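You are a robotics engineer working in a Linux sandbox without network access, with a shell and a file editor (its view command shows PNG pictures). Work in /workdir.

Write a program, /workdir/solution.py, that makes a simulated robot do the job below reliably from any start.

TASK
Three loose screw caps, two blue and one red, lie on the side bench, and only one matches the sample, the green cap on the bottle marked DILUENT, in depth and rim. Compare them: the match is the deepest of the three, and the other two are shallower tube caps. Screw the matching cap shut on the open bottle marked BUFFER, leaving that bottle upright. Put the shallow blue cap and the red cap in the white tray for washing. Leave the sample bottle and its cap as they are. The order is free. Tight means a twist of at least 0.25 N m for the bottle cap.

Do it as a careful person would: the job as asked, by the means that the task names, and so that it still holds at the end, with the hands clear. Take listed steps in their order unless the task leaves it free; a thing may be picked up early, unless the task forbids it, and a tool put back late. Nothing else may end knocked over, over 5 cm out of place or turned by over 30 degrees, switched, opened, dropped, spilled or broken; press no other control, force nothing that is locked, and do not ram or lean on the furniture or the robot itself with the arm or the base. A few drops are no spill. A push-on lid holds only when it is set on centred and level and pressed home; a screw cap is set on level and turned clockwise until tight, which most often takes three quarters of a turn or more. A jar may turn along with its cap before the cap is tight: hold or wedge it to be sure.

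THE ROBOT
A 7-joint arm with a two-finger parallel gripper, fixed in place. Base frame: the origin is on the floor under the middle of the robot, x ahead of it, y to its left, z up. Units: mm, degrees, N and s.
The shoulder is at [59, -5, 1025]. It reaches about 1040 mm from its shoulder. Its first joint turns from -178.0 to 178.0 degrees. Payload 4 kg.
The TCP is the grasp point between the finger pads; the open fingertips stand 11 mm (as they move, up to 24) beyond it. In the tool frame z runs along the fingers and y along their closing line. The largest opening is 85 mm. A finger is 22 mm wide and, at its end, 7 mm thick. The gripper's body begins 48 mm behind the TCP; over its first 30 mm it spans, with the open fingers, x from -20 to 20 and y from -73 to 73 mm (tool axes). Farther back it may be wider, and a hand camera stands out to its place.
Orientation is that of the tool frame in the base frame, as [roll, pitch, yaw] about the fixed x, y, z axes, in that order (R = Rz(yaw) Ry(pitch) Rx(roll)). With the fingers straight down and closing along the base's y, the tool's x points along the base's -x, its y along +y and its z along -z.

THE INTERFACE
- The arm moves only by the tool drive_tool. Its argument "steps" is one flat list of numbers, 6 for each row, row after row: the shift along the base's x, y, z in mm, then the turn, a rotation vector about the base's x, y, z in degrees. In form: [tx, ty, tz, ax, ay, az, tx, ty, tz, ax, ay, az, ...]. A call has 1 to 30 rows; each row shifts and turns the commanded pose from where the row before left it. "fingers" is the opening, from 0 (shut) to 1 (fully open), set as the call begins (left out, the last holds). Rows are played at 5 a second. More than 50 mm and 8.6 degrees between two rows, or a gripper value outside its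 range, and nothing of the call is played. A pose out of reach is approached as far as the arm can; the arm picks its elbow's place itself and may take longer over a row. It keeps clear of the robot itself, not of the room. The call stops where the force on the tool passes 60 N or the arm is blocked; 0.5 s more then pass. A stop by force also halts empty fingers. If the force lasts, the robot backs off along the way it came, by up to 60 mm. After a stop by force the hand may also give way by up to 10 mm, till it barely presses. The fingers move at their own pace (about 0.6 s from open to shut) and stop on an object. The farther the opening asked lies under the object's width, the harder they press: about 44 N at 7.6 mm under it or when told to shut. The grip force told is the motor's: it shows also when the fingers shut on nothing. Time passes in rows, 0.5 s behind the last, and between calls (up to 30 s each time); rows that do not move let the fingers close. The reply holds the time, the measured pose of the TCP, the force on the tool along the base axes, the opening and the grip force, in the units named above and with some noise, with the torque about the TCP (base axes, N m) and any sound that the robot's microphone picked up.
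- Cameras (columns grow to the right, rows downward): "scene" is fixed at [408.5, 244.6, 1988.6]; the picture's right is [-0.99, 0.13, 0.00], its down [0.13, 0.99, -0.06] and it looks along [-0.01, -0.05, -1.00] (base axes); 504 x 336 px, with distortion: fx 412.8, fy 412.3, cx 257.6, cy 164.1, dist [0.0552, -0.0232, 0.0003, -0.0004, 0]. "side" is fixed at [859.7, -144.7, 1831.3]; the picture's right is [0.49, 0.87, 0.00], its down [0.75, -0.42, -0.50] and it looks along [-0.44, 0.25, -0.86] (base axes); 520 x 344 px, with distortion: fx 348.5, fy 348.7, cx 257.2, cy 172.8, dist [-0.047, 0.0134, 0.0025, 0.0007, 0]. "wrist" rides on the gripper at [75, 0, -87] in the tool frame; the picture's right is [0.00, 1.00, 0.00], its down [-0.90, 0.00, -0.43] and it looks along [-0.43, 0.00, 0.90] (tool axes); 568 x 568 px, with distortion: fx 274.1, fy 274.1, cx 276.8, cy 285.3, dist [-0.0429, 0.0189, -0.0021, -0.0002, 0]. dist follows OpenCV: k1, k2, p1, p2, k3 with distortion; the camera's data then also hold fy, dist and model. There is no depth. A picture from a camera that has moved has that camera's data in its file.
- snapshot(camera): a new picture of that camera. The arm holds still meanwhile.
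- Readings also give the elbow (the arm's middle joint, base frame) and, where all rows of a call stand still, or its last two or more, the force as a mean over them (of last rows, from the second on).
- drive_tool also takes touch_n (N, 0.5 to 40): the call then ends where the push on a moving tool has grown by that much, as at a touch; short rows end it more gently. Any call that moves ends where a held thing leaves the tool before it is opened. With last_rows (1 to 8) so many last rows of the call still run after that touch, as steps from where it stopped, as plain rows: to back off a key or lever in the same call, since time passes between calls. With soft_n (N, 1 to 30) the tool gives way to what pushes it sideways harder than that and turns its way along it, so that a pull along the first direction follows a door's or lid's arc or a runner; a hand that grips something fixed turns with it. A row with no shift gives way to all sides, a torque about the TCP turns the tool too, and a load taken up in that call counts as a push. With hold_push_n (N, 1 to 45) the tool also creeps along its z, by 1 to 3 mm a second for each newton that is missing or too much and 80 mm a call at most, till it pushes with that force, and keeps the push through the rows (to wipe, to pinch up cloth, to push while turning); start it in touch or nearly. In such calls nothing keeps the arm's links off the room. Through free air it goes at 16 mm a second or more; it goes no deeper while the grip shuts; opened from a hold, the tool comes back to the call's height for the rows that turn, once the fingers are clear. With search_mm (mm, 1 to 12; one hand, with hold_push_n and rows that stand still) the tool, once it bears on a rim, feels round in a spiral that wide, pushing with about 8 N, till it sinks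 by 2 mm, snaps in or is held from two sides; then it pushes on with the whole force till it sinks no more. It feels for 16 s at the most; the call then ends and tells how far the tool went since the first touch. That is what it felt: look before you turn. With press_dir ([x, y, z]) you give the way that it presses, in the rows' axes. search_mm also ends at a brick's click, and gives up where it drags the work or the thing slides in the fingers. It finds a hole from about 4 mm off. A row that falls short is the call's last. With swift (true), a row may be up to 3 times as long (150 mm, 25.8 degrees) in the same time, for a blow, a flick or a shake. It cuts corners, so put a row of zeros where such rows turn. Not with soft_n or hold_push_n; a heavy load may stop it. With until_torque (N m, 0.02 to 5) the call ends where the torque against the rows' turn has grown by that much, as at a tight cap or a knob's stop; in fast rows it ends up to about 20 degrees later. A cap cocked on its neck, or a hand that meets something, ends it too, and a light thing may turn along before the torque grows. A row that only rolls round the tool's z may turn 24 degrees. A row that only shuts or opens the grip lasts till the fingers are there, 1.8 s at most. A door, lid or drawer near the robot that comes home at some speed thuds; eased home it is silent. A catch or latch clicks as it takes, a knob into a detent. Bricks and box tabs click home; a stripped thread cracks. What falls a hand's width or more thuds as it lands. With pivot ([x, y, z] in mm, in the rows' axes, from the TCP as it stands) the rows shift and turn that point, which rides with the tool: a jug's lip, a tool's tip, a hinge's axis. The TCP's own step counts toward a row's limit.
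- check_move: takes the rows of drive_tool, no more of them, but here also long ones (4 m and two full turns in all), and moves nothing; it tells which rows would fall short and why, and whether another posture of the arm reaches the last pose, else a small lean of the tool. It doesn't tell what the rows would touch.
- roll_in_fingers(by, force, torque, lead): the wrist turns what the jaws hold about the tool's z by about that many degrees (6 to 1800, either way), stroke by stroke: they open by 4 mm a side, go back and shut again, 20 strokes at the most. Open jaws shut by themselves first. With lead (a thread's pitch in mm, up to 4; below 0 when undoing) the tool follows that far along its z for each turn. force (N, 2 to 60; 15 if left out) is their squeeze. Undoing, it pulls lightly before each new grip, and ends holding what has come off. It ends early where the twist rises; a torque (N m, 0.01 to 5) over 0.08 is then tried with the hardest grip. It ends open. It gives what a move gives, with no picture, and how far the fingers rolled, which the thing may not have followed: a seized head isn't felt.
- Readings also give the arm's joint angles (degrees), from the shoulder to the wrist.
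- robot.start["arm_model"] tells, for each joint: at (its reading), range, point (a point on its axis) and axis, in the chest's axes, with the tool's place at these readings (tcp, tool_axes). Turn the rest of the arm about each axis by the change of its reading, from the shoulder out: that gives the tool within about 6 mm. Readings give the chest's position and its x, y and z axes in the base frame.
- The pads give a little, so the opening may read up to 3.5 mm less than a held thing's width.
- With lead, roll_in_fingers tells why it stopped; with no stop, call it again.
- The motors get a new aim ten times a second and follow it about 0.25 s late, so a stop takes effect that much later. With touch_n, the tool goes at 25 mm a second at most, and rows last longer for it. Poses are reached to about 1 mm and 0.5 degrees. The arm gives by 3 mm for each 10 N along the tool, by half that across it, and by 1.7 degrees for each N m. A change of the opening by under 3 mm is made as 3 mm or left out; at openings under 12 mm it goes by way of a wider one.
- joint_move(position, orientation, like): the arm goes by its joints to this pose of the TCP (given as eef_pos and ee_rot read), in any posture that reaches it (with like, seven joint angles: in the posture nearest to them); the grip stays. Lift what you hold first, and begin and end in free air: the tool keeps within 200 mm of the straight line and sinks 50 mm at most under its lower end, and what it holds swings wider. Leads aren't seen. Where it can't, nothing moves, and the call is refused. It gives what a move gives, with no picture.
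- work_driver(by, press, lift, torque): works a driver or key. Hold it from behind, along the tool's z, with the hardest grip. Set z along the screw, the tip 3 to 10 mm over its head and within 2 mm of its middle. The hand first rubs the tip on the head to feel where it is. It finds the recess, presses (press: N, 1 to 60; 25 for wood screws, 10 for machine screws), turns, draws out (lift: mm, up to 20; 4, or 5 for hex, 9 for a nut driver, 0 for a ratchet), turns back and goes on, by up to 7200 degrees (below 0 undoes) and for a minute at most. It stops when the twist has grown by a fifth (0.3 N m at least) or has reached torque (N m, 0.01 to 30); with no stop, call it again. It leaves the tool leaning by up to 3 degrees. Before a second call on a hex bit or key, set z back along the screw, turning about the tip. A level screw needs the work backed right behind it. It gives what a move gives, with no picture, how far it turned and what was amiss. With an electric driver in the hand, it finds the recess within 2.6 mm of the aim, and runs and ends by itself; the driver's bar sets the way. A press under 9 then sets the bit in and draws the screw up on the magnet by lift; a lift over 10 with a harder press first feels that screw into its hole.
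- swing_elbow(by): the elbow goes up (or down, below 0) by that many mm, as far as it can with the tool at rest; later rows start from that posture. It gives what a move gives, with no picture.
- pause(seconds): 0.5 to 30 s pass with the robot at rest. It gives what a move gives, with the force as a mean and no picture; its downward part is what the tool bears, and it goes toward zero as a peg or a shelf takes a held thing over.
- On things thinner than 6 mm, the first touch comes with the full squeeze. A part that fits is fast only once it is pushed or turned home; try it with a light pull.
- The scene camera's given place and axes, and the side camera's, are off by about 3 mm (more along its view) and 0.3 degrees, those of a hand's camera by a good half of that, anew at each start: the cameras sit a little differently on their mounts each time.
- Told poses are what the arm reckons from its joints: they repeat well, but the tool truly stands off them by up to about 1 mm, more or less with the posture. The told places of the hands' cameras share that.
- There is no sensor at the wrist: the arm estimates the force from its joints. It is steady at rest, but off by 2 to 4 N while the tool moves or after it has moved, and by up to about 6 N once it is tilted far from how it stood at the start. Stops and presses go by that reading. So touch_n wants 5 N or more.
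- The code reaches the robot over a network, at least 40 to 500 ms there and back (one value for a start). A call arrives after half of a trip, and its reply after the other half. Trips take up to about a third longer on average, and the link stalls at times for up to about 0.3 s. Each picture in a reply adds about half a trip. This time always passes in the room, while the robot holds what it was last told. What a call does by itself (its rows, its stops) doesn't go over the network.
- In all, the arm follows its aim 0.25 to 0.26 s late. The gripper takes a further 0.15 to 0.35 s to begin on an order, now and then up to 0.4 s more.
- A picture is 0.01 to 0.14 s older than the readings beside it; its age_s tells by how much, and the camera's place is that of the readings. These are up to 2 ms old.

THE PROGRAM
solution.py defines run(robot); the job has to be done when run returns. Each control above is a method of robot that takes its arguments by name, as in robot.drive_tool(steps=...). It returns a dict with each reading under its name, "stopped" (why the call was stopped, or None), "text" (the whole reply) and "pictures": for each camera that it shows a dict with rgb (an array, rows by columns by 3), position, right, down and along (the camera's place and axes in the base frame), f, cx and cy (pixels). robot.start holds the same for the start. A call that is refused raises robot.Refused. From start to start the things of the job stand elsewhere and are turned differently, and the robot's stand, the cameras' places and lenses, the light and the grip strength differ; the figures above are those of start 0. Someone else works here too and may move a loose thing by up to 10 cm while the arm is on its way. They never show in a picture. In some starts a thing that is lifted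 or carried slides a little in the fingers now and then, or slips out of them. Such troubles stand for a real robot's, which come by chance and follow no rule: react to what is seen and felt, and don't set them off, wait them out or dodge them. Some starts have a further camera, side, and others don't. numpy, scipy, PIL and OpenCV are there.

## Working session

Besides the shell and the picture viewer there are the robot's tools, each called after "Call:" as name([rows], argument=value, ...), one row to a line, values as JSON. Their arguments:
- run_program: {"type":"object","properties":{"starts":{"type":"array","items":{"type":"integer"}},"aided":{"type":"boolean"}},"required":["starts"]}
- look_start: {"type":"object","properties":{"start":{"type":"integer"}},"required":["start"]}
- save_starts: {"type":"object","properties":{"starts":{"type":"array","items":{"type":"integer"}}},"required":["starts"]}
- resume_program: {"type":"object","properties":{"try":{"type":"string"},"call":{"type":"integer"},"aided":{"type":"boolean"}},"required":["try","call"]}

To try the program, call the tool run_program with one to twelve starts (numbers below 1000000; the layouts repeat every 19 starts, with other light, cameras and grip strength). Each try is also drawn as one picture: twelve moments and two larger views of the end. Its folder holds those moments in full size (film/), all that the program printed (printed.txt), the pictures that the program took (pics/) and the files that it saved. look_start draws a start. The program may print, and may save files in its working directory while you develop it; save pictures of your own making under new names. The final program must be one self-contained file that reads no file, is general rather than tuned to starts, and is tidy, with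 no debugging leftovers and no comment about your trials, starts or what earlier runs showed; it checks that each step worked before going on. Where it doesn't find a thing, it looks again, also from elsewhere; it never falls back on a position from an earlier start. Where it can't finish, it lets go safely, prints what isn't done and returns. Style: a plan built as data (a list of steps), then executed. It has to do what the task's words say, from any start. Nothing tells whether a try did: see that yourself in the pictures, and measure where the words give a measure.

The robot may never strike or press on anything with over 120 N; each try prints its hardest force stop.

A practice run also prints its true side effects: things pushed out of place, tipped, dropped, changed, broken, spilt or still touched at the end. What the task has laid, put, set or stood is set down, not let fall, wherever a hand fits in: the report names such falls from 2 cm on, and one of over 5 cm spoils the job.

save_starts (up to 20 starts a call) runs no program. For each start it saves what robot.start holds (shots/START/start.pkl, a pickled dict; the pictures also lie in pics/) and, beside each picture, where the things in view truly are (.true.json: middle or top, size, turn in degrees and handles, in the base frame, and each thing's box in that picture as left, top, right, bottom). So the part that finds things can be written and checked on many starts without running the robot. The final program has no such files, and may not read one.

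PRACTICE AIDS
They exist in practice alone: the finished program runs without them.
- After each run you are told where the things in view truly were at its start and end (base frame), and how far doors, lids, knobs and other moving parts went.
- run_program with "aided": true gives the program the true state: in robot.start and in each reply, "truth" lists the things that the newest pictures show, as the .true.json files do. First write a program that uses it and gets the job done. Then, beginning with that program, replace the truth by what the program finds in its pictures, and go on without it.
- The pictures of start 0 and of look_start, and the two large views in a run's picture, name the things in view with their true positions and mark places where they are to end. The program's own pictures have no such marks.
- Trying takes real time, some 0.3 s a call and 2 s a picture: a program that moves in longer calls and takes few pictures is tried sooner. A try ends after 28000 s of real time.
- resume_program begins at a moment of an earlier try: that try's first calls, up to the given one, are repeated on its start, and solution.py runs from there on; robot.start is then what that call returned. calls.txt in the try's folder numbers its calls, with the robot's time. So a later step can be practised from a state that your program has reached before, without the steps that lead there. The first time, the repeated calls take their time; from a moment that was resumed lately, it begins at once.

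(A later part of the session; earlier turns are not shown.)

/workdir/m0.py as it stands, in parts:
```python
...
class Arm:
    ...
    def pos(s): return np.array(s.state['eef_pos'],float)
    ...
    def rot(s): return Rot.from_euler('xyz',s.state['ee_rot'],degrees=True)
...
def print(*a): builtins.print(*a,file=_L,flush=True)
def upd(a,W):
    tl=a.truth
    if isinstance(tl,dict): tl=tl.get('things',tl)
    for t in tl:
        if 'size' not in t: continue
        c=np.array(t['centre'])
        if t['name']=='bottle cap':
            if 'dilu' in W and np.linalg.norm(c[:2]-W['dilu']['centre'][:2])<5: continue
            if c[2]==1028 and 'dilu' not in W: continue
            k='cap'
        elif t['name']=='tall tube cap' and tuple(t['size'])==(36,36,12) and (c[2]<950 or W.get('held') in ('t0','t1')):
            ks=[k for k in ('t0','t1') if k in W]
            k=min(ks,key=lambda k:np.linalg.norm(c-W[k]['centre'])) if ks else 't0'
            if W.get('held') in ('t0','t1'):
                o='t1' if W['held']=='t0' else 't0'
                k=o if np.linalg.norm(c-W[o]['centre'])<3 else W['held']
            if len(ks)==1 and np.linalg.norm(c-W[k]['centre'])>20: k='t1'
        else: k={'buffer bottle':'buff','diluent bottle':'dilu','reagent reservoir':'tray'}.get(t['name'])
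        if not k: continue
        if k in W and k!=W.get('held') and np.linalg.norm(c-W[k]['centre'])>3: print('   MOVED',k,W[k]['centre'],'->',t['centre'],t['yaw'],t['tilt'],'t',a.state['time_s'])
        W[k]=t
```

```bash
cd /workdir; grep -h -E "held|MOVED" runs/011_start*/printed.txt runs/016_start{2,5,9,11}/log.txt | awk '{$1=$1};1' | cut -c1-70 | awk '{printf "%s | ", $0; if (NR%3==0) print ""}' | sed 's/held //g; s/None//g'; grep -E "SHORT|STRAIGHT|MOVED" runs/020_start*/log.txt | cut -c1-160
```

```text
t0 [ 0.3 -0.2 20.7] tilt 0 w 36.0 20.9  | t0 [ 0.7 -0.5 20. ] tilt 0 w 36.0 20.5  | MOVED t1 [559.0, 262.0, 906.0] -> [264.0, 487.0, 1058.0] 164.0 0 t 75. | 
t0 [-60.6 365.4 176.2] tilt 0 w 36.0 20.3  | MOVED t1 [264.0, 487.0, 1058.0] -> [264.0, 485.0, 962.0] 164.0 0 t 77. | t0 [-60.8 365.1 77.6] tilt 0 w 36.0 20.4  | 
MOVED t1 [264.0, 485.0, 962.0] -> [265.0, 486.0, 910.0] 163.0 0 t 84.8 | t1 [-0.1 -0.1 16.9] tilt 0 w 36.0 20.8  | t1 [ 0. 0. 16.3] tilt 0 w 36.0 20.7  | 
t1 [-0.4 0. 16.8] tilt 0 w 36.0 20.9  | t1 [-0.3 0. 17.2] tilt 0 w 36.0 20.7  | cap [ 0.8 -0.2 18.9] tilt 0 w 34.4 20.8  | 
cap [ 0.8 -0.2 16.5] tilt 0 w 34.4 20.6  | cap [ 0.7 -0.5 16.6] tilt 0 w 34.4 20.7  | cap [ 1.2 -0.6 17.3] tilt 0 w 34.4 20.9  | 
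cap [ 1.4 -0.2 17.2] tilt 0 w 34.4 20.6  | MOVED buff [385.0, 332.0, 967.0] -> [387.0, 335.0, 966.0] 97.0 0 t 145 | MOVED buff [388.0, 337.0, 966.0] -> [386.0, 334.0, 968.0] 56.0 6 t 150 | 
MOVED buff [386.0, 334.0, 968.0] -> [394.0, 336.0, 967.0] 36.0 0 t 152 | MOVED buff [394.0, 336.0, 967.0] -> [396.0, 333.0, 967.0] 16.0 0 t 154 | MOVED buff [396.0, 333.0, 967.0] -> [378.0, 337.0, 966.0] 16.0 0 t 163 | 
t0 [ 1.1 -0. 20.4] tilt 0 w 35.8 28.2  | t0 [ 1.2 -0.2 20.6] tilt 1 w 35.8 27.8  | MOVED t1 [594.0, 156.0, 906.0] -> [279.0, 460.0, 1059.0] 90.0 0 t 83.9 | 
t0 [-435.5 -21.6 174.4] tilt 0 w 35.8 27.8  | MOVED t1 [279.0, 460.0, 1059.0] -> [279.0, 461.0, 965.0] 90.0 0 t 85.7 | t0 [-436.7 -21.4 79.5] tilt 0 w 35.8 27.6  | 
MOVED t1 [279.0, 461.0, 965.0] -> [278.0, 462.0, 910.0] 90.0 0 t 94.8 | MOVED tray [298.0, 445.0, 921.0] -> [312.0, 448.0, 921.0] -42.0 0 t 10 | t1 [ 3.2 11.4 48.4] tilt 0 w 0.0 20.1  | 
MOVED tray [312.0, 448.0, 921.0] -> [314.0, 445.0, 921.0] -42.0 0 t 10 | t1 [ 2. -1.4 160.7] tilt 0 w 0.0 19.5  | t1 [ 65.5 -1.2 170.3] tilt 0 w 0.0 20.1  | 
cap [-0.2 -0. 18.4] tilt 0 w 34.6 27.9  | cap [ 0.4 0. 18.8] tilt 1 w 34.6 27.4  | cap [ 1. 0.6 18.6] tilt 0 w 34.6 27.8  | 
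cap [ 1. -0.1 18.5] tilt 0 w 34.6 27.8  | cap [ 1.1 -0.4 18.9] tilt 0 w 34.6 27.5  | MOVED buff [332.0, 236.0, 967.0] -> [333.0, 240.0, 966.0] 91.0 0 t 157 | 
t0 [-0.9 0.6 21.2] tilt 0 w 35.9 38.2  | t0 [-0.2 -0.1 21.5] tilt 0 w 35.9 38.2  | t0 [-1.2 -0. 21.4] tilt 0 w 35.9 38.7  | 
t0 [-1. 0.8 20.8] tilt 0 w 35.9 38.7  | t1 [ 0.5 -0.3 20. ] tilt 0 w 35.9 38.6  | t1 [ 0.3 -0.4 18.7] tilt 0 w 35.9 38.7  | 
t1 [ 0.8 0.5 19.8] tilt 0 w 35.9 39.0  | t1 [ 0.4 0.5 19.9] tilt 0 w 35.9 38.4  | cap [ 0.6 -0. 19. ] tilt 0 w 34.0 38.7  | 
cap [ 0.5 0.5 18.8] tilt 0 w 34.0 38.8  | cap [-0.4 0.3 18.7] tilt 0 w 34.0 38.5  | cap [-0.7 0.1 19. ] tilt 0 w 34.0 38.6  | 
cap [-0.4 0.6 18.3] tilt 0 w 34.0 38.5  | MOVED buff [408.0, 140.0, 966.0] -> [412.0, 145.0, 966.0] -174.0 0 t 1 | t0 [ 0.2 -0.2 20.7] tilt 0 w 36.0 43.7  | 
t0 [ 0.2 -1.1 20.8] tilt 1 w 36.0 43.6  | t0 [-1.2 -0.7 20.6] tilt 0 w 36.0 43.9  | t0 [-1.1 -0.7 20.4] tilt 1 w 36.0 43.7  | 
t1 [ 0.2 -0.2 20.1] tilt 0 w 36.0 43.4  | t1 [-0.1 0.1 20.1] tilt 0 w 36.0 43.8  | t1 [ 0.4 -0.3 19.5] tilt 0 w 36.0 43.5  | 
t1 [-0.3 -0.5 19.7] tilt 1 w 36.0 43.4  | cap [-0.2 0.2 18.7] tilt 0 w 34.1 43.5  | cap [-0.3 -0.3 19. ] tilt 0 w 34.1 43.0  | 
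cap [ 0.7 0.2 19.2] tilt 0 w 34.1 43.4  | cap [ 0.5 0.2 18.5] tilt 0 w 34.1 43.6  | cap [ 0.3 1. 19.1] tilt 0 w 34.1 43.5  | 
MOVED buff [559.0, 301.0, 966.0] -> [563.0, 302.0, 966.0] -50.0 0 t 18 | t0 [-0.3 -1.4 20.2] tilt 0 w 35.9 28.0  | t0 [-0.1 -1.4 20.1] tilt 1 w 35.9 27.7  | 
t0 [ 0. 0.2 20.1] tilt 0 w 35.9 27.6  | t0 [-0.3 -0.6 19.6] tilt 0 w 35.9 27.5  | t1 [ 0.7 0.9 20.2] tilt 0 w 35.9 27.6  | 
t1 [ 0.8 0.4 19.8] tilt 0 w 35.9 27.6  | t1 [ 1.7 -0.3 20.1] tilt 1 w 35.9 28.0  | t1 [ 1.7 -0.5 19.2] tilt 0 w 35.9 27.4  | 
cap [-0.3 -1.5 18.7] tilt 0 w 34.4 27.5  | cap [ 0.1 -1.3 14.3] tilt 1 w 34.0 26.8  | cap [ 1. 0.2 10.7] tilt 0 w 33.6 26.0  | 
cap [ 1.3 1.4 10.1] tilt 0 w 33.6 26.2  | cap [ 0.8 0.7 10.2] tilt 0 w 33.6 26.0  | t0 [ 0.1 0.5 20.7] tilt 0 w 36.3 28.7  | 
t0 [ 0.6 0.2 20.4] tilt 0 w 36.3 28.9  | t0 [ 0.8 0.1 20.5] tilt 0 w 36.3 28.8  | t0 [ 0.6 0.2 20.8] tilt 1 w 36.3 28.8  | 
t1 [ 0.6 -0.7 20.1] tilt 0 w 36.1 28.6  | t1 [ 0.4 -0.1 20.2] tilt 0 w 36.1 29.4  | t1 [ 0.5 -0.6 20.4] tilt 0 w 36.1 28.7  | 
t1 [ 0.8 0.3 20. ] tilt 0 w 36.1 29.0  | cap [-1. 0.4 18.6] tilt 0 w 34.1 28.3  | cap [-0.3 -0.1 18.8] tilt 1 w 34.1 28.6  | 
cap [-0.6 -0.2 18.3] tilt 0 w 34.1 28.7  | cap [-0.9 0.2 18.4] tilt 1 w 34.1 28.4  | cap [-0.9 0.2 18.6] tilt 0 w 34.1 29.2  | 
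MOVED buff [305.0, 297.0, 966.0] -> [307.0, 302.0, 966.0] -124.0 0 t 1 | runs/020_start21/log.txt:STRAIGHTEN [-13.3, 18.8, 60.4, 54.6, -20.7, 107.2, 105.9]
runs/020_start27/log.txt:STRAIGHTEN [0.4, 18.5, 57.4, 54.1, -19.6, 107.2, 104.9]
```

```bash
cd /workdir; cat > vis0.py <<'E'
import math, numpy as np, cv2
from scipy.spatial.transform import Rotation as Rot
from scipy.optimize import least_squares

def unit(deg): return np.array([math.cos(math.radians(deg)),math.sin(math.radians(deg))])
def tip_reach(width): return float(np.interp(width,[0,35,50,70,85],[24,23,21,16.5,11]))

class View:
    def __init__(s,pic,pos=None,rot=None,width=None):
        s.K=np.array([[pic['f'],0,pic['cx']],[0,pic.get('fy',pic['f']),pic['cy']],[0,0,1.]])
        s.eye=np.array(pic['position'],float); s.axes=np.array([pic['right'],pic['down'],pic['along']],float)
        raw=np.asarray(pic['rgb']); dist=np.array(pic.get('dist',[0]*5),float)
        rgb=cv2.undistort(raw,s.K,dist).astype(np.float32)
        valid=cv2.undistort(np.full(raw.shape[:2],255,np.uint8),s.K,dist)>250
        valid[[0,-1]]=False; valid[:,[0,-1]]=False
        s.pos,s.rot=pos,rot
        if pos is not None:
            tool=lambda *p:s.project(pos+rot.apply(p))
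            tip=tip_reach(width)
            top=tool(11,0,tip)[1]-5; palm=tool(20,0,-48)[1]-8
            left,right=tool(-11,-width/2,tip)[0]+2,tool(-11,width/2,tip)[0]-2
            v,u=np.indices(valid.shape)
            valid&=(v<top)|((u>left)&(u<right)&(v<palm))
        s.valid=valid
        px=rgb[valid][::7]; px=px[(px.min(1)>40)&(px.max(1)<235)]
        gain=np.median(px[:,1:2]/px,axis=0); rgb=np.minimum(rgb*(gain/gain.min()),255).astype(np.float32)
        r,g,b=cv2.split(rgb); s.rgb=rgb
        s.grey=(r+g+b)/3
        s.colour=dict(blue=np.minimum(b-r,2.2*(b-g)),red=r-g-1.2*np.maximum(g-b,0),green=g-np.maximum(r,b))
    def project(s,p):
        q=(np.asarray(p,float)-s.eye)@s.axes.T@s.K.T
        return q[...,:2]/q[...,2:]
    def rays(s,px):
        px=np.asarray(px,float); d=np.concatenate([px,np.ones_like(px[...,:1])],-1)@np.linalg.inv(s.K).T@s.axes
        return d/np.linalg.norm(d,axis=-1,keepdims=True)
    def hit(s,px,z):
        d=s.rays(px); return s.eye[:2]+d[...,:2]*(z-s.eye[2])/d[...,2:]
    def plan(s,image,corner,cell,size,z):
        H=s.K@s.axes@np.array([[cell,0,corner[0]-s.eye[0]],[0,cell,corner[1]-s.eye[1]],[0,0,z-s.eye[2]]])
        return cv2.warpPerspective(image,H,size,flags=cv2.INTER_LINEAR|cv2.WARP_INVERSE_MAP)
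E
cat > data.py <<'E'
import pickle,glob,numpy as np
from scipy.spatial.transform import Rotation as Rot
RUNS=sorted(glob.glob('runs/019_*')+glob.glob('runs/020_*'))
def load(run): return pickle.load(open(run+'/pics.pkl','rb'))
def view(V,p):
    if p['cam']=='wrist': return V(p['pic'],np.array(p['pos']),Rot.from_euler('xyz',p['rot'],degrees=True),p['w'])
    return V(p['pic'])
def truth(P):
    T={}
    for p in P:
        t=p['truth'] or []
        if isinstance(t,dict): t=t.get('things',t)
        for x in t:
            if 'centre' in x: T[(x['name'],tuple(np.round(np.array(x['centre'])/20)))]=x
    return list(T.values())
E
cat > t1.py <<'E'
from vis0 import *; from data import *
rows=[]
for run in RUNS:
    P=load(run); T=truth(P); b=[t for t in T if t['name']=='buffer bottle'][0]['centre']; row=[]
    for p in [p for p in P if p['tag']=='survey'][2:]+[p for p in P if p['tag']=='ring'][:1]:
        v=view(View,p); c=(b[0]-40,b[1]-40)
        im=v.plan(v.rgb*v.valid[...,None],c,.8,(100,100),1032); f=v.plan(v.colour['blue']*v.valid,c,.8,(100,100),1032)
        row.append(np.hstack([im,np.repeat(np.clip(f*3,0,255)[...,None],3,2)]))
    rows.append(np.hstack(row))
cv2.imwrite('v/a.png',np.vstack(rows)[...,::-1].astype(np.uint8))
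E
python t1.py
```

```text
(no output)
```

View /workdir/v/a.png

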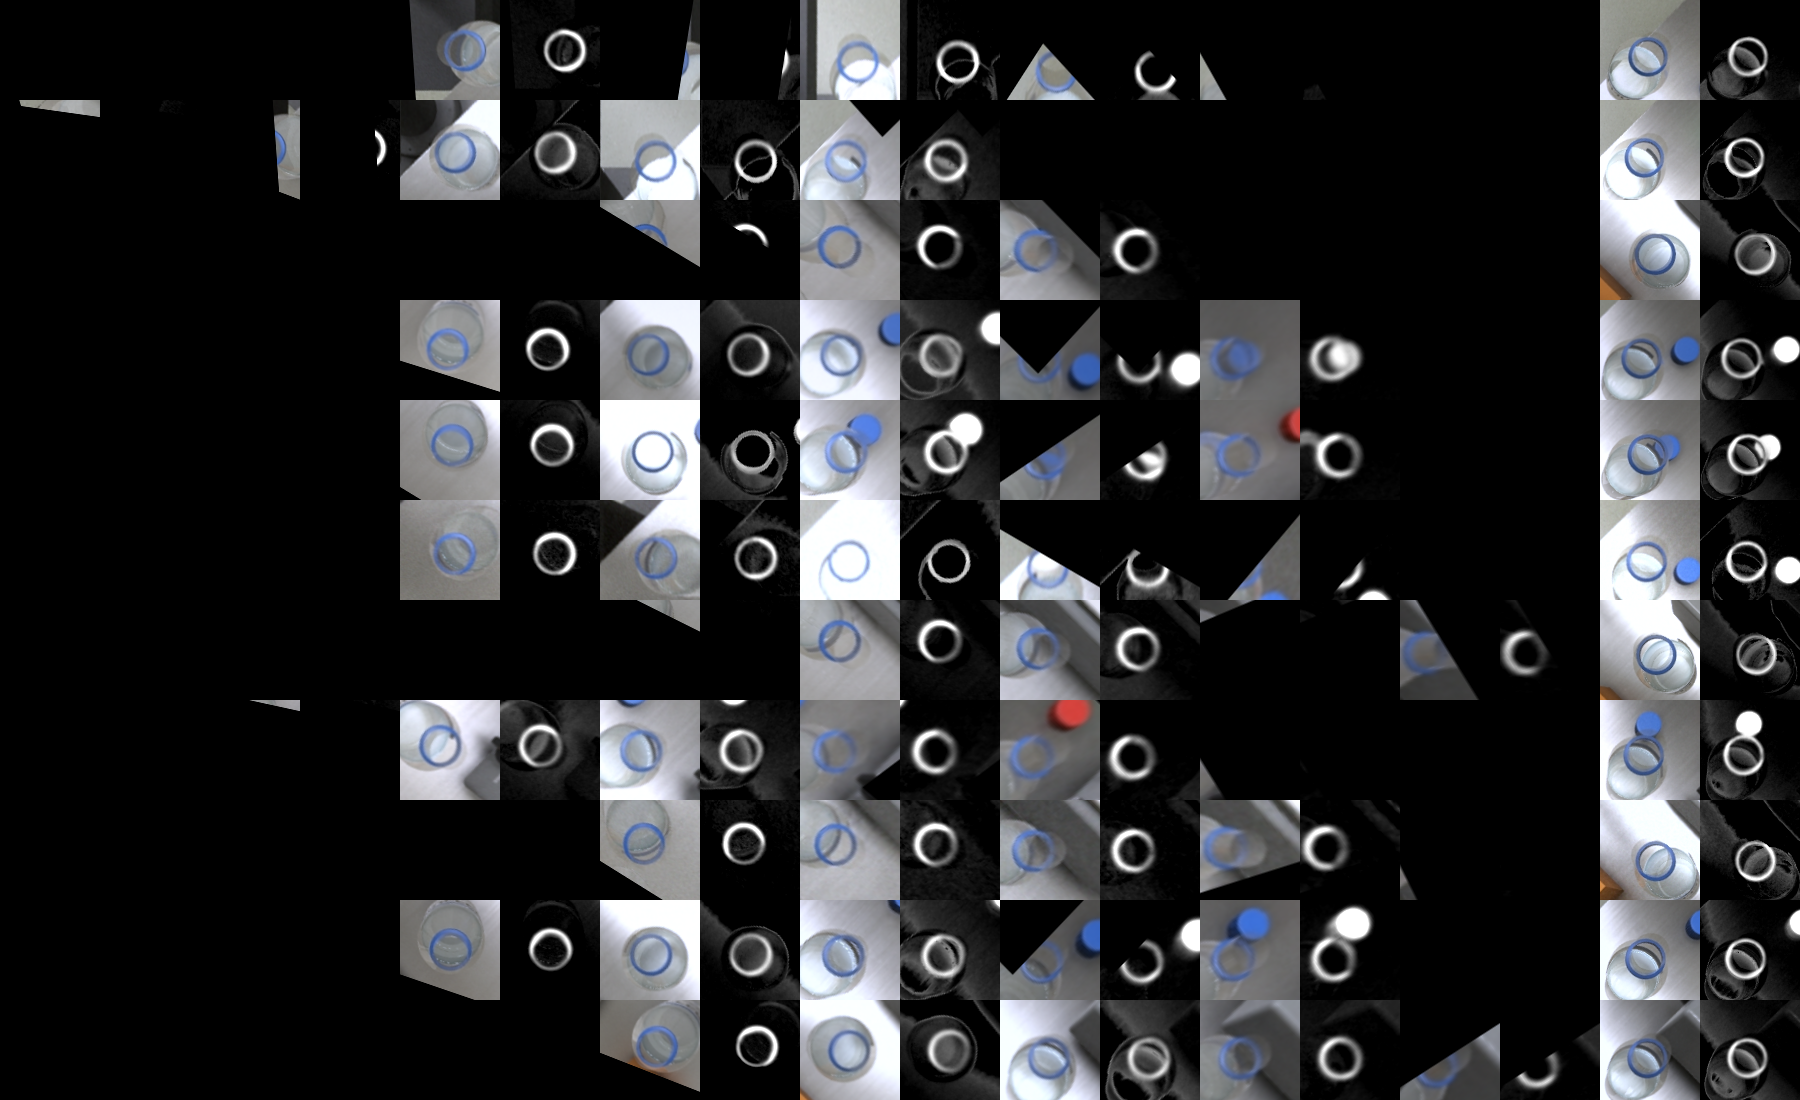

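```bash
cd /workdir; cat >> vis0.py <<'E'

def ring_points(v,xy,z,rad,reach=6):
    """Pixels on the ridge of a blue ring expected round xy."""
    a=np.linspace(0,2*np.pi,48,endpoint=False); r=rad+np.arange(-reach,reach+.01,.25)
    P=np.stack([xy[0]+np.outer(np.cos(a),r),xy[1]+np.outer(np.sin(a),r),np.full((len(a),len(r)),z)],-1)
    px=v.project(P).astype(np.float32)
    f=cv2.remap(v.colour['blue'],px[...,0],px[...,1],cv2.INTER_LINEAR); ok=cv2.remap(v.valid.astype(np.float32),px[...,0],px[...,1],cv2.INTER_LINEAR).min(1)>.99
    top=f.max(1); base=np.maximum(f[:,0],f[:,-1]); ok&=(top-base>18)&(base<.55*top)
    w=np.maximum(f-((top+base)/2)[:,None],0)+1e-9
    return ((px*w[...,None]).sum(1)/w.sum(1)[:,None])[ok]
E
cat > t2.py <<'E'
from vis0 import *; from data import *
for run in RUNS:
    P=load(run); T=truth(P); b=[t for t in T if t['name']=='buffer bottle'][0]['centre']
    for tag in ('survey','ring'):
        V=[view(View,p) for p in P if p['tag']==tag]
        x=np.array([b[0],b[1],1022,15.5])
        for it in range(4):
            pts=[ring_points(v,x[:2],x[2],x[3]) for v in V]
            def res(x): return np.concatenate([np.linalg.norm(v.hit(p,x[2])-x[:2],axis=1)-x[3] for v,p in zip(V,pts) if len(p)>8]+[[(x[2]-1022)*.01]])
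            r=least_squares(res,x,loss='soft_l1',f_scale=.5); x=r.x
        print(run[-7:],tag,(x-[b[0],b[1],0,0]).round(2),[len(p) for p in pts],np.std(r.fun).round(2),end=' | ')
    print()
E
python t2.py; python - <<'E'
import pickle,cv2,numpy as np
P=pickle.load(open('/workdir/runs/019_start17/pics.pkl','rb'))
im=[p for p in P if p['tag']=='tray'][1]['pic']['rgb'][260:450,378:568]
P=pickle.load(open('/workdir/runs/016_start11/pics.pkl','rb'))
im2=[p for p in P if p['tag']=='traylow'][0]['pic']['rgb'][280:470,378:568]
im3=[p for p in P if p['tag']=='capped'][0]['pic']['rgb'][200:390,182:372]
im4=[p for p in P if p['tag']=='set'][0]['pic']['rgb'][200:390,182:372]
cv2.imwrite('/workdir/v/a.png',cv2.resize(np.hstack([im,im2,im3,im4])[...,::-1],None,fx=2.4,fy=2.4,interpolation=cv2.INTER_CUBIC))
E
```

```text
start17 survey [ 3.05000e+00 -6.30000e-01  1.01337e+03  1.57800e+01] [0, 0, 0, 0, 48, 0, 48, 25, 0, 0] 0.66 | start17 ring [8.30000e-01 3.00000e-01 1.02041e+03 1.52200e+01] [48, 48, 48] 0.6 | 
_start3 survey [ 4.80000e-01 -1.70000e-01  1.01453e+03  1.56200e+01] [0, 0, 0, 0, 48, 48, 48, 0, 0, 0] 0.42 | _start3 ring [3.40000e-01 1.41000e+00 1.01544e+03 1.56600e+01] [48, 47, 48] 0.91 | 
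_start6 survey [  -1.61    2.79 1022.29   15.58] [0, 0, 0, 0, 0, 5, 48, 48, 0, 0] 0.76 | _start6 ring [   6.49    5.64 1050.92   13.15] [48, 48, 48] 0.27 | 
start19 survey [  -4.28    2.32 1019.84   15.4 ] [0, 0, 0, 0, 44, 48, 31, 19, 22, 0] 0.68 | start19 ring [  -1.12    1.64 1012.71   16.3 ] [48, 43, 48] 1.46 | 
start20 survey [ 1.20000e+00 -8.10000e-01  1.02031e+03  1.55500e+01] [0, 0, 0, 0, 48, 48, 37, 15, 48, 0] 0.67 | start20 ring [ 7.90000e-01 -8.00000e-01  1.02255e+03  1.55600e+01] [40, 48, 48] 0.65 | 
start21 survey [  -1.37    4.98 1019.89   15.67] [0, 0, 0, 0, 48, 48, 48, 29, 8, 0] 0.8 | start21 ring [-6.00000e-02  3.60000e-01  1.01071e+03  1.65700e+01] [48, 48, 48] 0.33 | 
start23 survey [ 5.90000e-01 -2.90000e-01  1.01673e+03  1.55900e+01] [0, 0, 0, 0, 0, 0, 48, 48, 0, 31] 0.37 | start23 ring [   3.05    1.65 1025.18   15.06] [40, 40, 39] 0.18 | 
start24 survey [-3.18000e+00 -7.50000e-01  1.02005e+03  1.54500e+01] [0, 0, 0, 0, 48, 44, 48, 48, 0, 0] 0.26 | start24 ring [-1.39000e+00 -6.50000e-01  1.01764e+03  1.58500e+01] [43, 48, 48] 0.81 | 
start26 survey [-3.51000e+00 -2.90000e-01  1.01742e+03  1.55400e+01] [0, 0, 0, 0, 0, 48, 48, 48, 48, 0] 0.67 | start26 ring [   2.8     7.33 1027.75   14.83] [48, 48, 47] 0.12 | 
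start27 survey [  -1.28    1.97 1018.58   15.53] [0, 0, 0, 0, 48, 48, 38, 31, 41, 0] 0.86 | start27 ring [ 1.70000e-01 -4.80000e-01  1.01416e+03  1.62200e+01] [46, 47, 48] 0.55 | 
start28 survey [   1.55    1.37 1015.58   15.6 ] [0, 0, 0, 0, 0, 47, 35, 35, 48, 24] 0.41 | start28 ring [ 5.20000e-01 -3.00000e-02  1.01879e+03  1.54800e+01] [46, 48, 48] 1.21 | 
```

View /workdir/v/a.png

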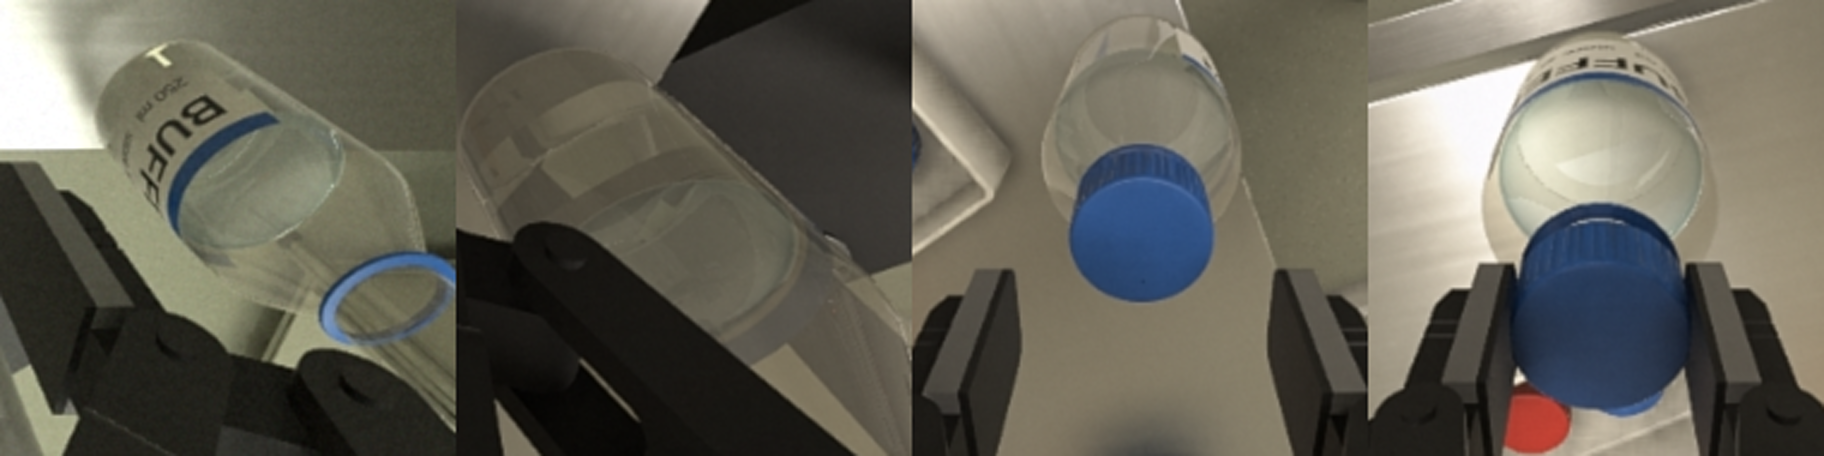

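```bash
cd /workdir; cat >> vis0.py <<'E'

def round_kernel(cell,bands):
    n=int(max(b[1] for b in bands)/cell)+1; r=np.hypot(*np.mgrid[-n:n+1,-n:n+1])*cell
    k=np.zeros(r.shape,np.float32)
    for lo,hi,w in bands:
        m=(r>=lo)&(r<=hi); k+=w*m/m.sum()
    return k
DISC=[(0,14,1),(24,31,-1.5)]
RING=[(0,9,-.7),(14.3,16.9,1),(22,26,-.7)]
def spots(views,colour,shape,z,middle,half,cell=2.5):
    n=int(2*half/cell); corner=np.asarray(middle)[:2]-half; k=round_kernel(cell,shape)
    total=np.zeros((n,n),np.float32); box=np.ones((int(36/cell)|1,)*2,np.uint8)
    for v in views:
        seen=cv2.erode(v.plan(v.valid.astype(np.uint8),corner,cell,(n,n),z),box,borderValue=0)
        if not seen.any(): continue
        m=np.clip((v.plan(v.colour[colour],corner,cell,(n,n),z)-20)/25,0,1)
        sc=cv2.dilate(cv2.filter2D(m,-1,k),np.ones((3,3),np.uint8))
        total+=seen*np.maximum(sc-.45,-.08)
    total=cv2.GaussianBlur(total,(0,0),2/cell); out=[]
    while len(out)<8:
        _,top,_,at=cv2.minMaxLoc(total)
        if top<.12: break
        out.append((top,corner+cell*np.array(at))); cv2.circle(total,at,int(30/cell),0,-1)
    return out
E
cat > t3.py <<'E'
from vis0 import *; from data import *; import time
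np.set_printoptions(suppress=True,precision=1)
for run in RUNS:
    P=load(run); T=truth(P); V=[view(View,p) for p in P if p['tag']=='survey']; t0=time.time()
    mid=np.mean([v.pos[:2] for v in V[3:7]],0)
    best=max(((s[0][0],z,s[0][1]) for z in range(700,1100,15) if (s:=spots(V,'red',DISC,z,mid,550,4))),key=lambda t:t[0])
    best=max(((s[0][0],z,s[0][1]) for z in range(best[1]-16,best[1]+17,4) if (s:=spots(V,'red',DISC,z,best[2],60))),key=lambda t:t[0])
    z=best[1]
    def name(p,z):
        c=[(np.linalg.norm(np.array(t['centre'][:2])-p),t['name']) for t in T]; d,n=min(c); return f'{n[:6]}:{d:.0f}' if d<30 else str(p.round())
    f=lambda L:' '.join(f'{s:.2f}@{name(p,z)}' for s,p in L[:4])
    print(run[-7:],z,'R',f(spots(V,'red',DISC,z,mid,550)),'| B',f(spots(V,'blue',DISC,z,mid,550)),'| O',f(spots(V,'blue',RING,z+112,mid,550,1.5)),'| G',f(spots(V,'green',DISC,z+122,mid,550)),round(time.time()-t0,1))
E
python t3.py
```

```text
start17 906 R 3.28@tall t:2 | B 2.70@tall t:2 2.20@bottle:3 0.48@[ 948. -105.] | O 0.86@buffer:4 | G 1.36@bottle:4 2.6
_start3 899 R 2.82@tall t:10 | B 2.71@bottle:5 2.28@tall t:7 | O 1.10@buffer:1 | G 2.04@bottle:4 2.8
_start6 910 R 3.20@tall t:4 | B 3.22@tall t:5 2.71@bottle:3 | O 0.62@buffer:3 | G  2.4
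start19 914 R 3.27@tall t:8 | B 3.26@tall t:7 3.00@bottle:2 | O 0.45@buffer:5 | G 1.08@bottle:8 2.3
start20 902 R 3.24@tall t:10 | B 2.83@tall t:10 1.80@bottle:4 | O 0.97@buffer:3 | G 1.12@bottle:3 2.4
start21 910 R 3.28@tall t:4 | B 3.25@tall t:5 2.68@bottle:1 0.60@[1030. -173.] | O 1.23@buffer:5 | G 2.02@bottle:6 2.2
start23 914 R 3.27@tall t:3 | B 3.25@tall t:3 2.73@bottle:3 | O 0.60@buffer:7 | G 0.35@bottle:8 2.3
start24 910 R 3.23@tall t:3 | B 3.17@bottle:3 2.71@tall t:2 | O 1.26@buffer:5 | G 0.48@bottle:4 2.2
start26 910 R 3.11@tall t:4 | B 2.75@bottle:1 2.65@tall t:4 0.43@[ 981. -126.] | O 1.22@buffer:7 | G 0.74@bottle:6 2.1
start27 910 R 2.74@tall t:3 | B 2.92@bottle:1 2.74@tall t:1 | O 1.12@buffer:3 | G 0.90@bottle:2 2.6
start28 910 R 3.29@tall t:1 | B 3.23@tall t:3 2.74@bottle:3 0.33@[ 978. -219.] | O 0.63@buffer:4 | G 2.05@bottle:1 2.1
```

```bash
cd /workdir; python - <<'E'
s=open('vis0.py').read()
s=s.replace("s.eye=np.array(pic['position'],float); s.axes=np.array([pic['right'],pic['down'],pic['along']],float)",
"s.eye=np.array(pic['position'],float); s.axes=np.array([pic['right'],pic['down'],pic['along']],float); s.told=s.eye,s.axes")
s=s.replace("    def project(s,p):","""    def remount(s,m):
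        eye,axes=s.told; s.eye=eye+s.rot.apply(m[:3]); s.axes=Rot.from_rotvec(s.rot.apply(m[3:6]),degrees=True).apply(axes)
    def project(s,p):""")
s+='''
def profiles(v,colour,xy,z,radii,n=40):
    a=np.linspace(0,2*np.pi,n,endpoint=False)
    P=np.stack([xy[0]+np.outer(np.cos(a),radii),xy[1]+np.outer(np.sin(a),radii),np.full((n,len(radii)),z)],-1)
    if (P[0,0]-v.eye)@v.axes[2]<40: return np.zeros((0,len(radii),2)),np.zeros((0,len(radii)))
    px=v.project(P).astype(np.float32)
    f=cv2.remap(v.colour[colour],px[...,0],px[...,1],cv2.INTER_LINEAR); ok=cv2.remap(v.valid.astype(np.float32),px[...,0],px[...,1],cv2.INTER_LINEAR).min(1)>.99
    return px[ok],f[ok]
def cap_points(v,colour,xy,z):
    r=np.arange(4,36,.25); px,f=profiles(v,colour,xy,z,r); out=[]
    for p,g in zip(px,f):
        inner=np.median(g[:20])
        low=np.flatnonzero(g<.4*inner)
        if inner<30 or not len(low) or low[0]<24 or low[0]>len(r)-10: continue
        i=low[0]; hi=g[i-20:i].max() if 0 else np.median(g[i-18:i-6]); lo=g[i:i+16].min(); half=(hi+lo)/2
        j=np.flatnonzero(g[:i+8]>=half)
        if not len(j) or j[-1]>=i+7: continue
        j=j[-1]; t=(g[j]-half)/(g[j]-g[j+1]); out.append(p[j]+t*(p[j+1]-p[j]))
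    return np.array(out).reshape(-1,2)
def outline_error(v,px,xy,z0,z1,rad):
    a,b=v.hit(px,z0),v.hit(px,z1); d=b-a
    t=np.clip(((xy-a)*d).sum(1)/np.maximum((d*d).sum(1),1e-9),0,1)
    return np.linalg.norm(a+t[:,None]*d-xy,axis=1)-rad
'''
open('vis0.py','w').write(s)
E
cat > t4.py <<'E'
from vis0 import *; from data import *; import time,sys
np.set_printoptions(suppress=True,precision=1,linewidth=200)
tags=sys.argv[1].split(',')
for run in RUNS:
    P=load(run); T=truth(P); V=[view(View,p) for p in P if any(p['tag'].startswith(t) for t in tags)]; t0=time.time()
    caps=[t for t in T if t['name'] in('bottle cap','tall tube cap') and t['centre'][2]<950]
    caps.sort(key=lambda t:(t['name'],t['centre'][1])); col=['blue','blue','red']
    b=[t for t in T if t['name']=='buffer bottle'][0]['centre']
    x=np.concatenate([np.zeros(6),[900],[b[0],b[1],1018,15.6]]+[[*t['centre'][:2],14,18] for t in caps]); x0=x.copy()
    for it in range(2):
        for v in V: v.remount(x)
        C=[[cap_points(v,col[i],x[11+4*i:13+4*i],x[6]+7) for v in V] for i in range(3)]
        R=[ring_points(v,x[7:9],x[9],x[10]) for v in V]
        def res(x):
            out=[x[:6]/[2,2,2,.2,.2,.2]*.5]
            for j,v in enumerate(V):
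                v.remount(x)
                for i in range(3):
                    c=x[11+4*i:15+4*i]
                    if len(C[i][j])>=25: out.append(outline_error(v,C[i][j],c[:2],x[6],x[6]+c[2],c[3])*250/np.linalg.norm(v.eye-[*c[:2],x[6]]))
                if len(R[j])>=25: out.append((np.linalg.norm(v.hit(R[j],x[9])-x[7:9],axis=1)-x[10])*250/np.linalg.norm(v.eye-x[7:10]))
            return np.concatenate(out)
        r=least_squares(res,x,loss='soft_l1',f_scale=.4); x=r.x
    d=x-x0
    print(run[-7:],'cam',x[:3],x[3:6].round(2).tolist(),'bench %.1f'%x[6],'ring',d[7:9],x[9:11],'caps',d[11:13],d[15:17],d[19:21],'D',x[13::4],'R',x[14::4],'%.2f'%np.median(abs(r.fun)),round(time.time()-t0,1))
E
python t4.py survey,cap_; python t4.py survey
```

```text
start17 cam [ 2.3 -0.3 -2.2] [0.17, -0.07, 0.05] bench 910.2 ring [0.9 0.6] [1017.5   15.8] caps [0.3 0.3] [0.8 0.3] [0.4 0.4] D [6.  1.6 1.5] R [16.9 18.1 18.1] 0.17 1.3
_start3 cam [-0.1  1.4 -4.1] [-0.03, 0.15, 0.19] bench 911.9 ring [0.2 0.7] [1017.5   15.7] caps [0.2 0.3] [ 0.3 -0.3] [0.4 0. ] D [5.4 0.7 0.5] R [17.  18.2 18.3] 0.15 1.4
_start6 cam [-1.7  0.5  3.6] [0.23, -0.2, -0.09] bench 909.3 ring [509.7 127.4] [455.2  44.3] caps [1.7 0.8] [0.8 1.4] [0.7 1.6] D [6.6 1.8 2.1] R [16.9 18.1 18.2] 0.15 2.3
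start19 cam [-2.8  2.1  3.5] [-0.03, -0.06, 0.03] bench 908.0 ring [-0.1  0.8] [1016.2   15.6] caps [-0.8  0.8] [-0.8  0.5] [-0.9  0.6] D [6.9 2.3 2.3] R [17.  18.3 18.2] 0.20 1.5
start20 cam [ 0.9 -1.   3. ] [-0.11, 0.04, 0.21] bench 911.4 ring [ 0.2 -0.3] [1016.9   15.7] caps [ 0.4 -0.2] [-0.8 -0.7] [-0.8 -0.5] D [ 4.3 -1.1  0.1] R [17.  18.2 18.3] 0.18 1.5
start21 cam [-3.5 -0.4  4.1] [0.04, -0.25, -0.06] bench 909.1 ring [0.2 0.3] [1016.6   15.7] caps [0.3 1. ] [0.5 0.7] [0.3 0.9] D [6.7 1.8 2. ] R [16.9 18.3 18.2] 0.18 1.4
start23 cam [ 0.  -0.1 -0.1] [-0.06, 0.0, -0.09] bench 910.0 ring [0.9 0.3] [1016.8   15.6] caps [ 0.9 -0.1] [ 0.7 -1. ] [ 0.9 -0.6] D [5.8 1.  1.2] R [17.  18.3 18.3] 0.16 0.8
start24 cam [-0.7  1.4  0.3] [0.0, 0.0, 0.1] bench 911.5 ring [-1.1 -1. ] [1019.    15.8] caps [-1.1 -0.4] [-1.2 -0.7] [-1.2 -0.7] D [7.3 2.6 2.2] R [16.8 18.1 18.2] 0.19 1.0
start26 cam [-1.9  3.1 -2.6] [-0.08, 0.03, -0.09] bench 912.7 ring [0.7 1.2] [1019.3   15.6] caps [1.2 0.5] [0.5 0.7] [0.5 1.1] D [5.3 1.  1.2] R [17.1 18.3 18.2] 0.17 1.0
start27 cam [-1.9 -1.9 -0.5] [-0.23, -0.13, -0.13] bench 915.7 ring [-0.3 -0.2] [1020.2   15.7] caps [-0.9 -0.4] [-0.8 -0.8] [-0.9 -0.8] D [ 3.5 -2.4 -4.2] R [17.  17.9 17.9] 0.15 1.0
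start28 cam [ 0.8 -1.7  0.9] [-0.02, -0.06, 0.07] bench 909.0 ring [-0.2  0.8] [1015.7   15.6] caps [-0.1  0.3] [-1.2  0.8] [-1.  0.] D [6.4 1.4 1.7] R [16.9 18.3 18.2] 0.17 1.0
start17 cam [ 4.1 -0.5 -0.4] [-0.22, -0.06, -0.06] bench 904.5 ring [1.5 2.3] [1012.5   15.8] caps [2.2 2.4] [3.8 2. ] [3.1 2.6] D [6.5 2.8 3.2] R [17.1 18.2 18.2] 0.12 0.7
_start3 cam [0.1 0.1 0.5] [-0.31, 0.19, 0.16] bench 906.0 ring [0.6 1.5] [1011.9   15.6] caps [1.7 0.8] [2.1 0.1] [1.6 1. ] D [ 4.  -0.8  1.2] R [17.3 18.4 18.3] 0.12 0.5
_start6 cam [-2.4  0.6  0.3] [0.3, -0.1, -0.12] bench 912.2 ring [10898.6   537.6] [-5967.2 -1954.6] caps [1.2 0.5] [-0.3  1.6] [-0.5  1.4] D [6.1 2.6 2.7] R [17.2 18.2 18.3] 0.14 0.6
start19 cam [-1.8  1.1 -0.2] [-0.2, 0.02, -0.14] bench 911.2 ring [-1.4  1.8] [1020.2   15.5] caps [-1.6  2.3] [-1.5  2.5] [-1.8  2.3] D [6.7 2.8 2.6] R [17.5 18.5 18.4] 0.13 0.7
start20 cam [2.7 1.6 0.3] [0.0, -0.02, 0.11] bench 911.7 ring [0.6 1.7] [1019.    15.6] caps [0.9 1.5] [0.1 0.9] [-0.1  1.3] D [6.  2.7 3.3] R [17.2 18.2 18.1] 0.14 0.6
start21 cam [-2.7 -2.5  0.2] [-0.23, -0.26, -0.16] bench 912.9 ring [-0.9  0.7] [1020.1   15.6] caps [-0.3  1.4] [-0.2  1.8] [-0.7  1.8] D [6.7 2.7 3.2] R [17.1 18.3 18.2] 0.14 0.7
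start23 cam [1.5 0.2 0. ] [-0.04, 0.09, -0.29] bench 908.7 ring [-0.4  2.6] [1016.4   15.6] caps [0.9 1.7] [0.9 1.5] [0.7 1.8] D [4.6 1.2 1.7] R [17.5 18.6 18.4] 0.15 0.6
start24 cam [-1.9  2.1  0.9] [-0.05, 0.04, 0.19] bench 910.1 ring [ 0.5 -1.2] [1017.8   15.6] caps [ 0.9 -1.2] [ 0.1 -1.3] [ 0.  -1.2] D [6.4 3.1 3.6] R [17.2 18.3 18.3] 0.13 0.9
start26 cam [-2.9  0.6 -0.2] [-0.38, 0.13, -0.06] bench 909.5 ring [0.5 0.5] [1017.2   15.7] caps [1.3 0.3] [0.5 0.4] [0.5 1. ] D [ 4.5 -1.   1.6] R [17.2 18.6 18.2] 0.15 0.6
start27 cam [-1.7 -1.7 -0.8] [-0.36, -0.29, -0.02] bench 916.0 ring [ 0.7 -0.4] [1020.5   15.6] caps [ 0.4 -1.2] [ 0.4 -2. ] [-0.5 -1.3] D [ 3.6 -3.   0.9] R [17.1 18.1 18.5] 0.13 0.6
start28 cam [ 1.6 -2.6 -0.3] [-0.19, -0.09, 0.02] bench 909.2 ring [-0.5  1.3] [1016.7   15.5] caps [0.1 0.6] [-0.8  1.4] [-0.8  0.6] D [6.2 2.2 2.6] R [17.  18.5 18.2] 0.14 0.7
```

```bash
cd /workdir; cat > t5.py <<'E'
from vis0 import *; from data import *
rows=[]
for run in RUNS:
    P=load(run); T=truth(P); b=[t for t in T if t['name']=='reagent reservoir'][0]['centre']; row=[]
    for p in [p for p in P if p['tag']=='survey'][4:]+[p for p in P if p['tag']=='tray']:
        v=view(View,p); c=(b[0]-90,b[1]-90)
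        row.append(v.plan(v.rgb*v.valid[...,None],c,1,(180,180),942))
    rows.append(np.hstack(row))
cv2.imwrite('v/a.png',np.vstack(rows[:8])[...,::-1].astype(np.uint8))
E
python t5.py
```

```text
(no output)
```

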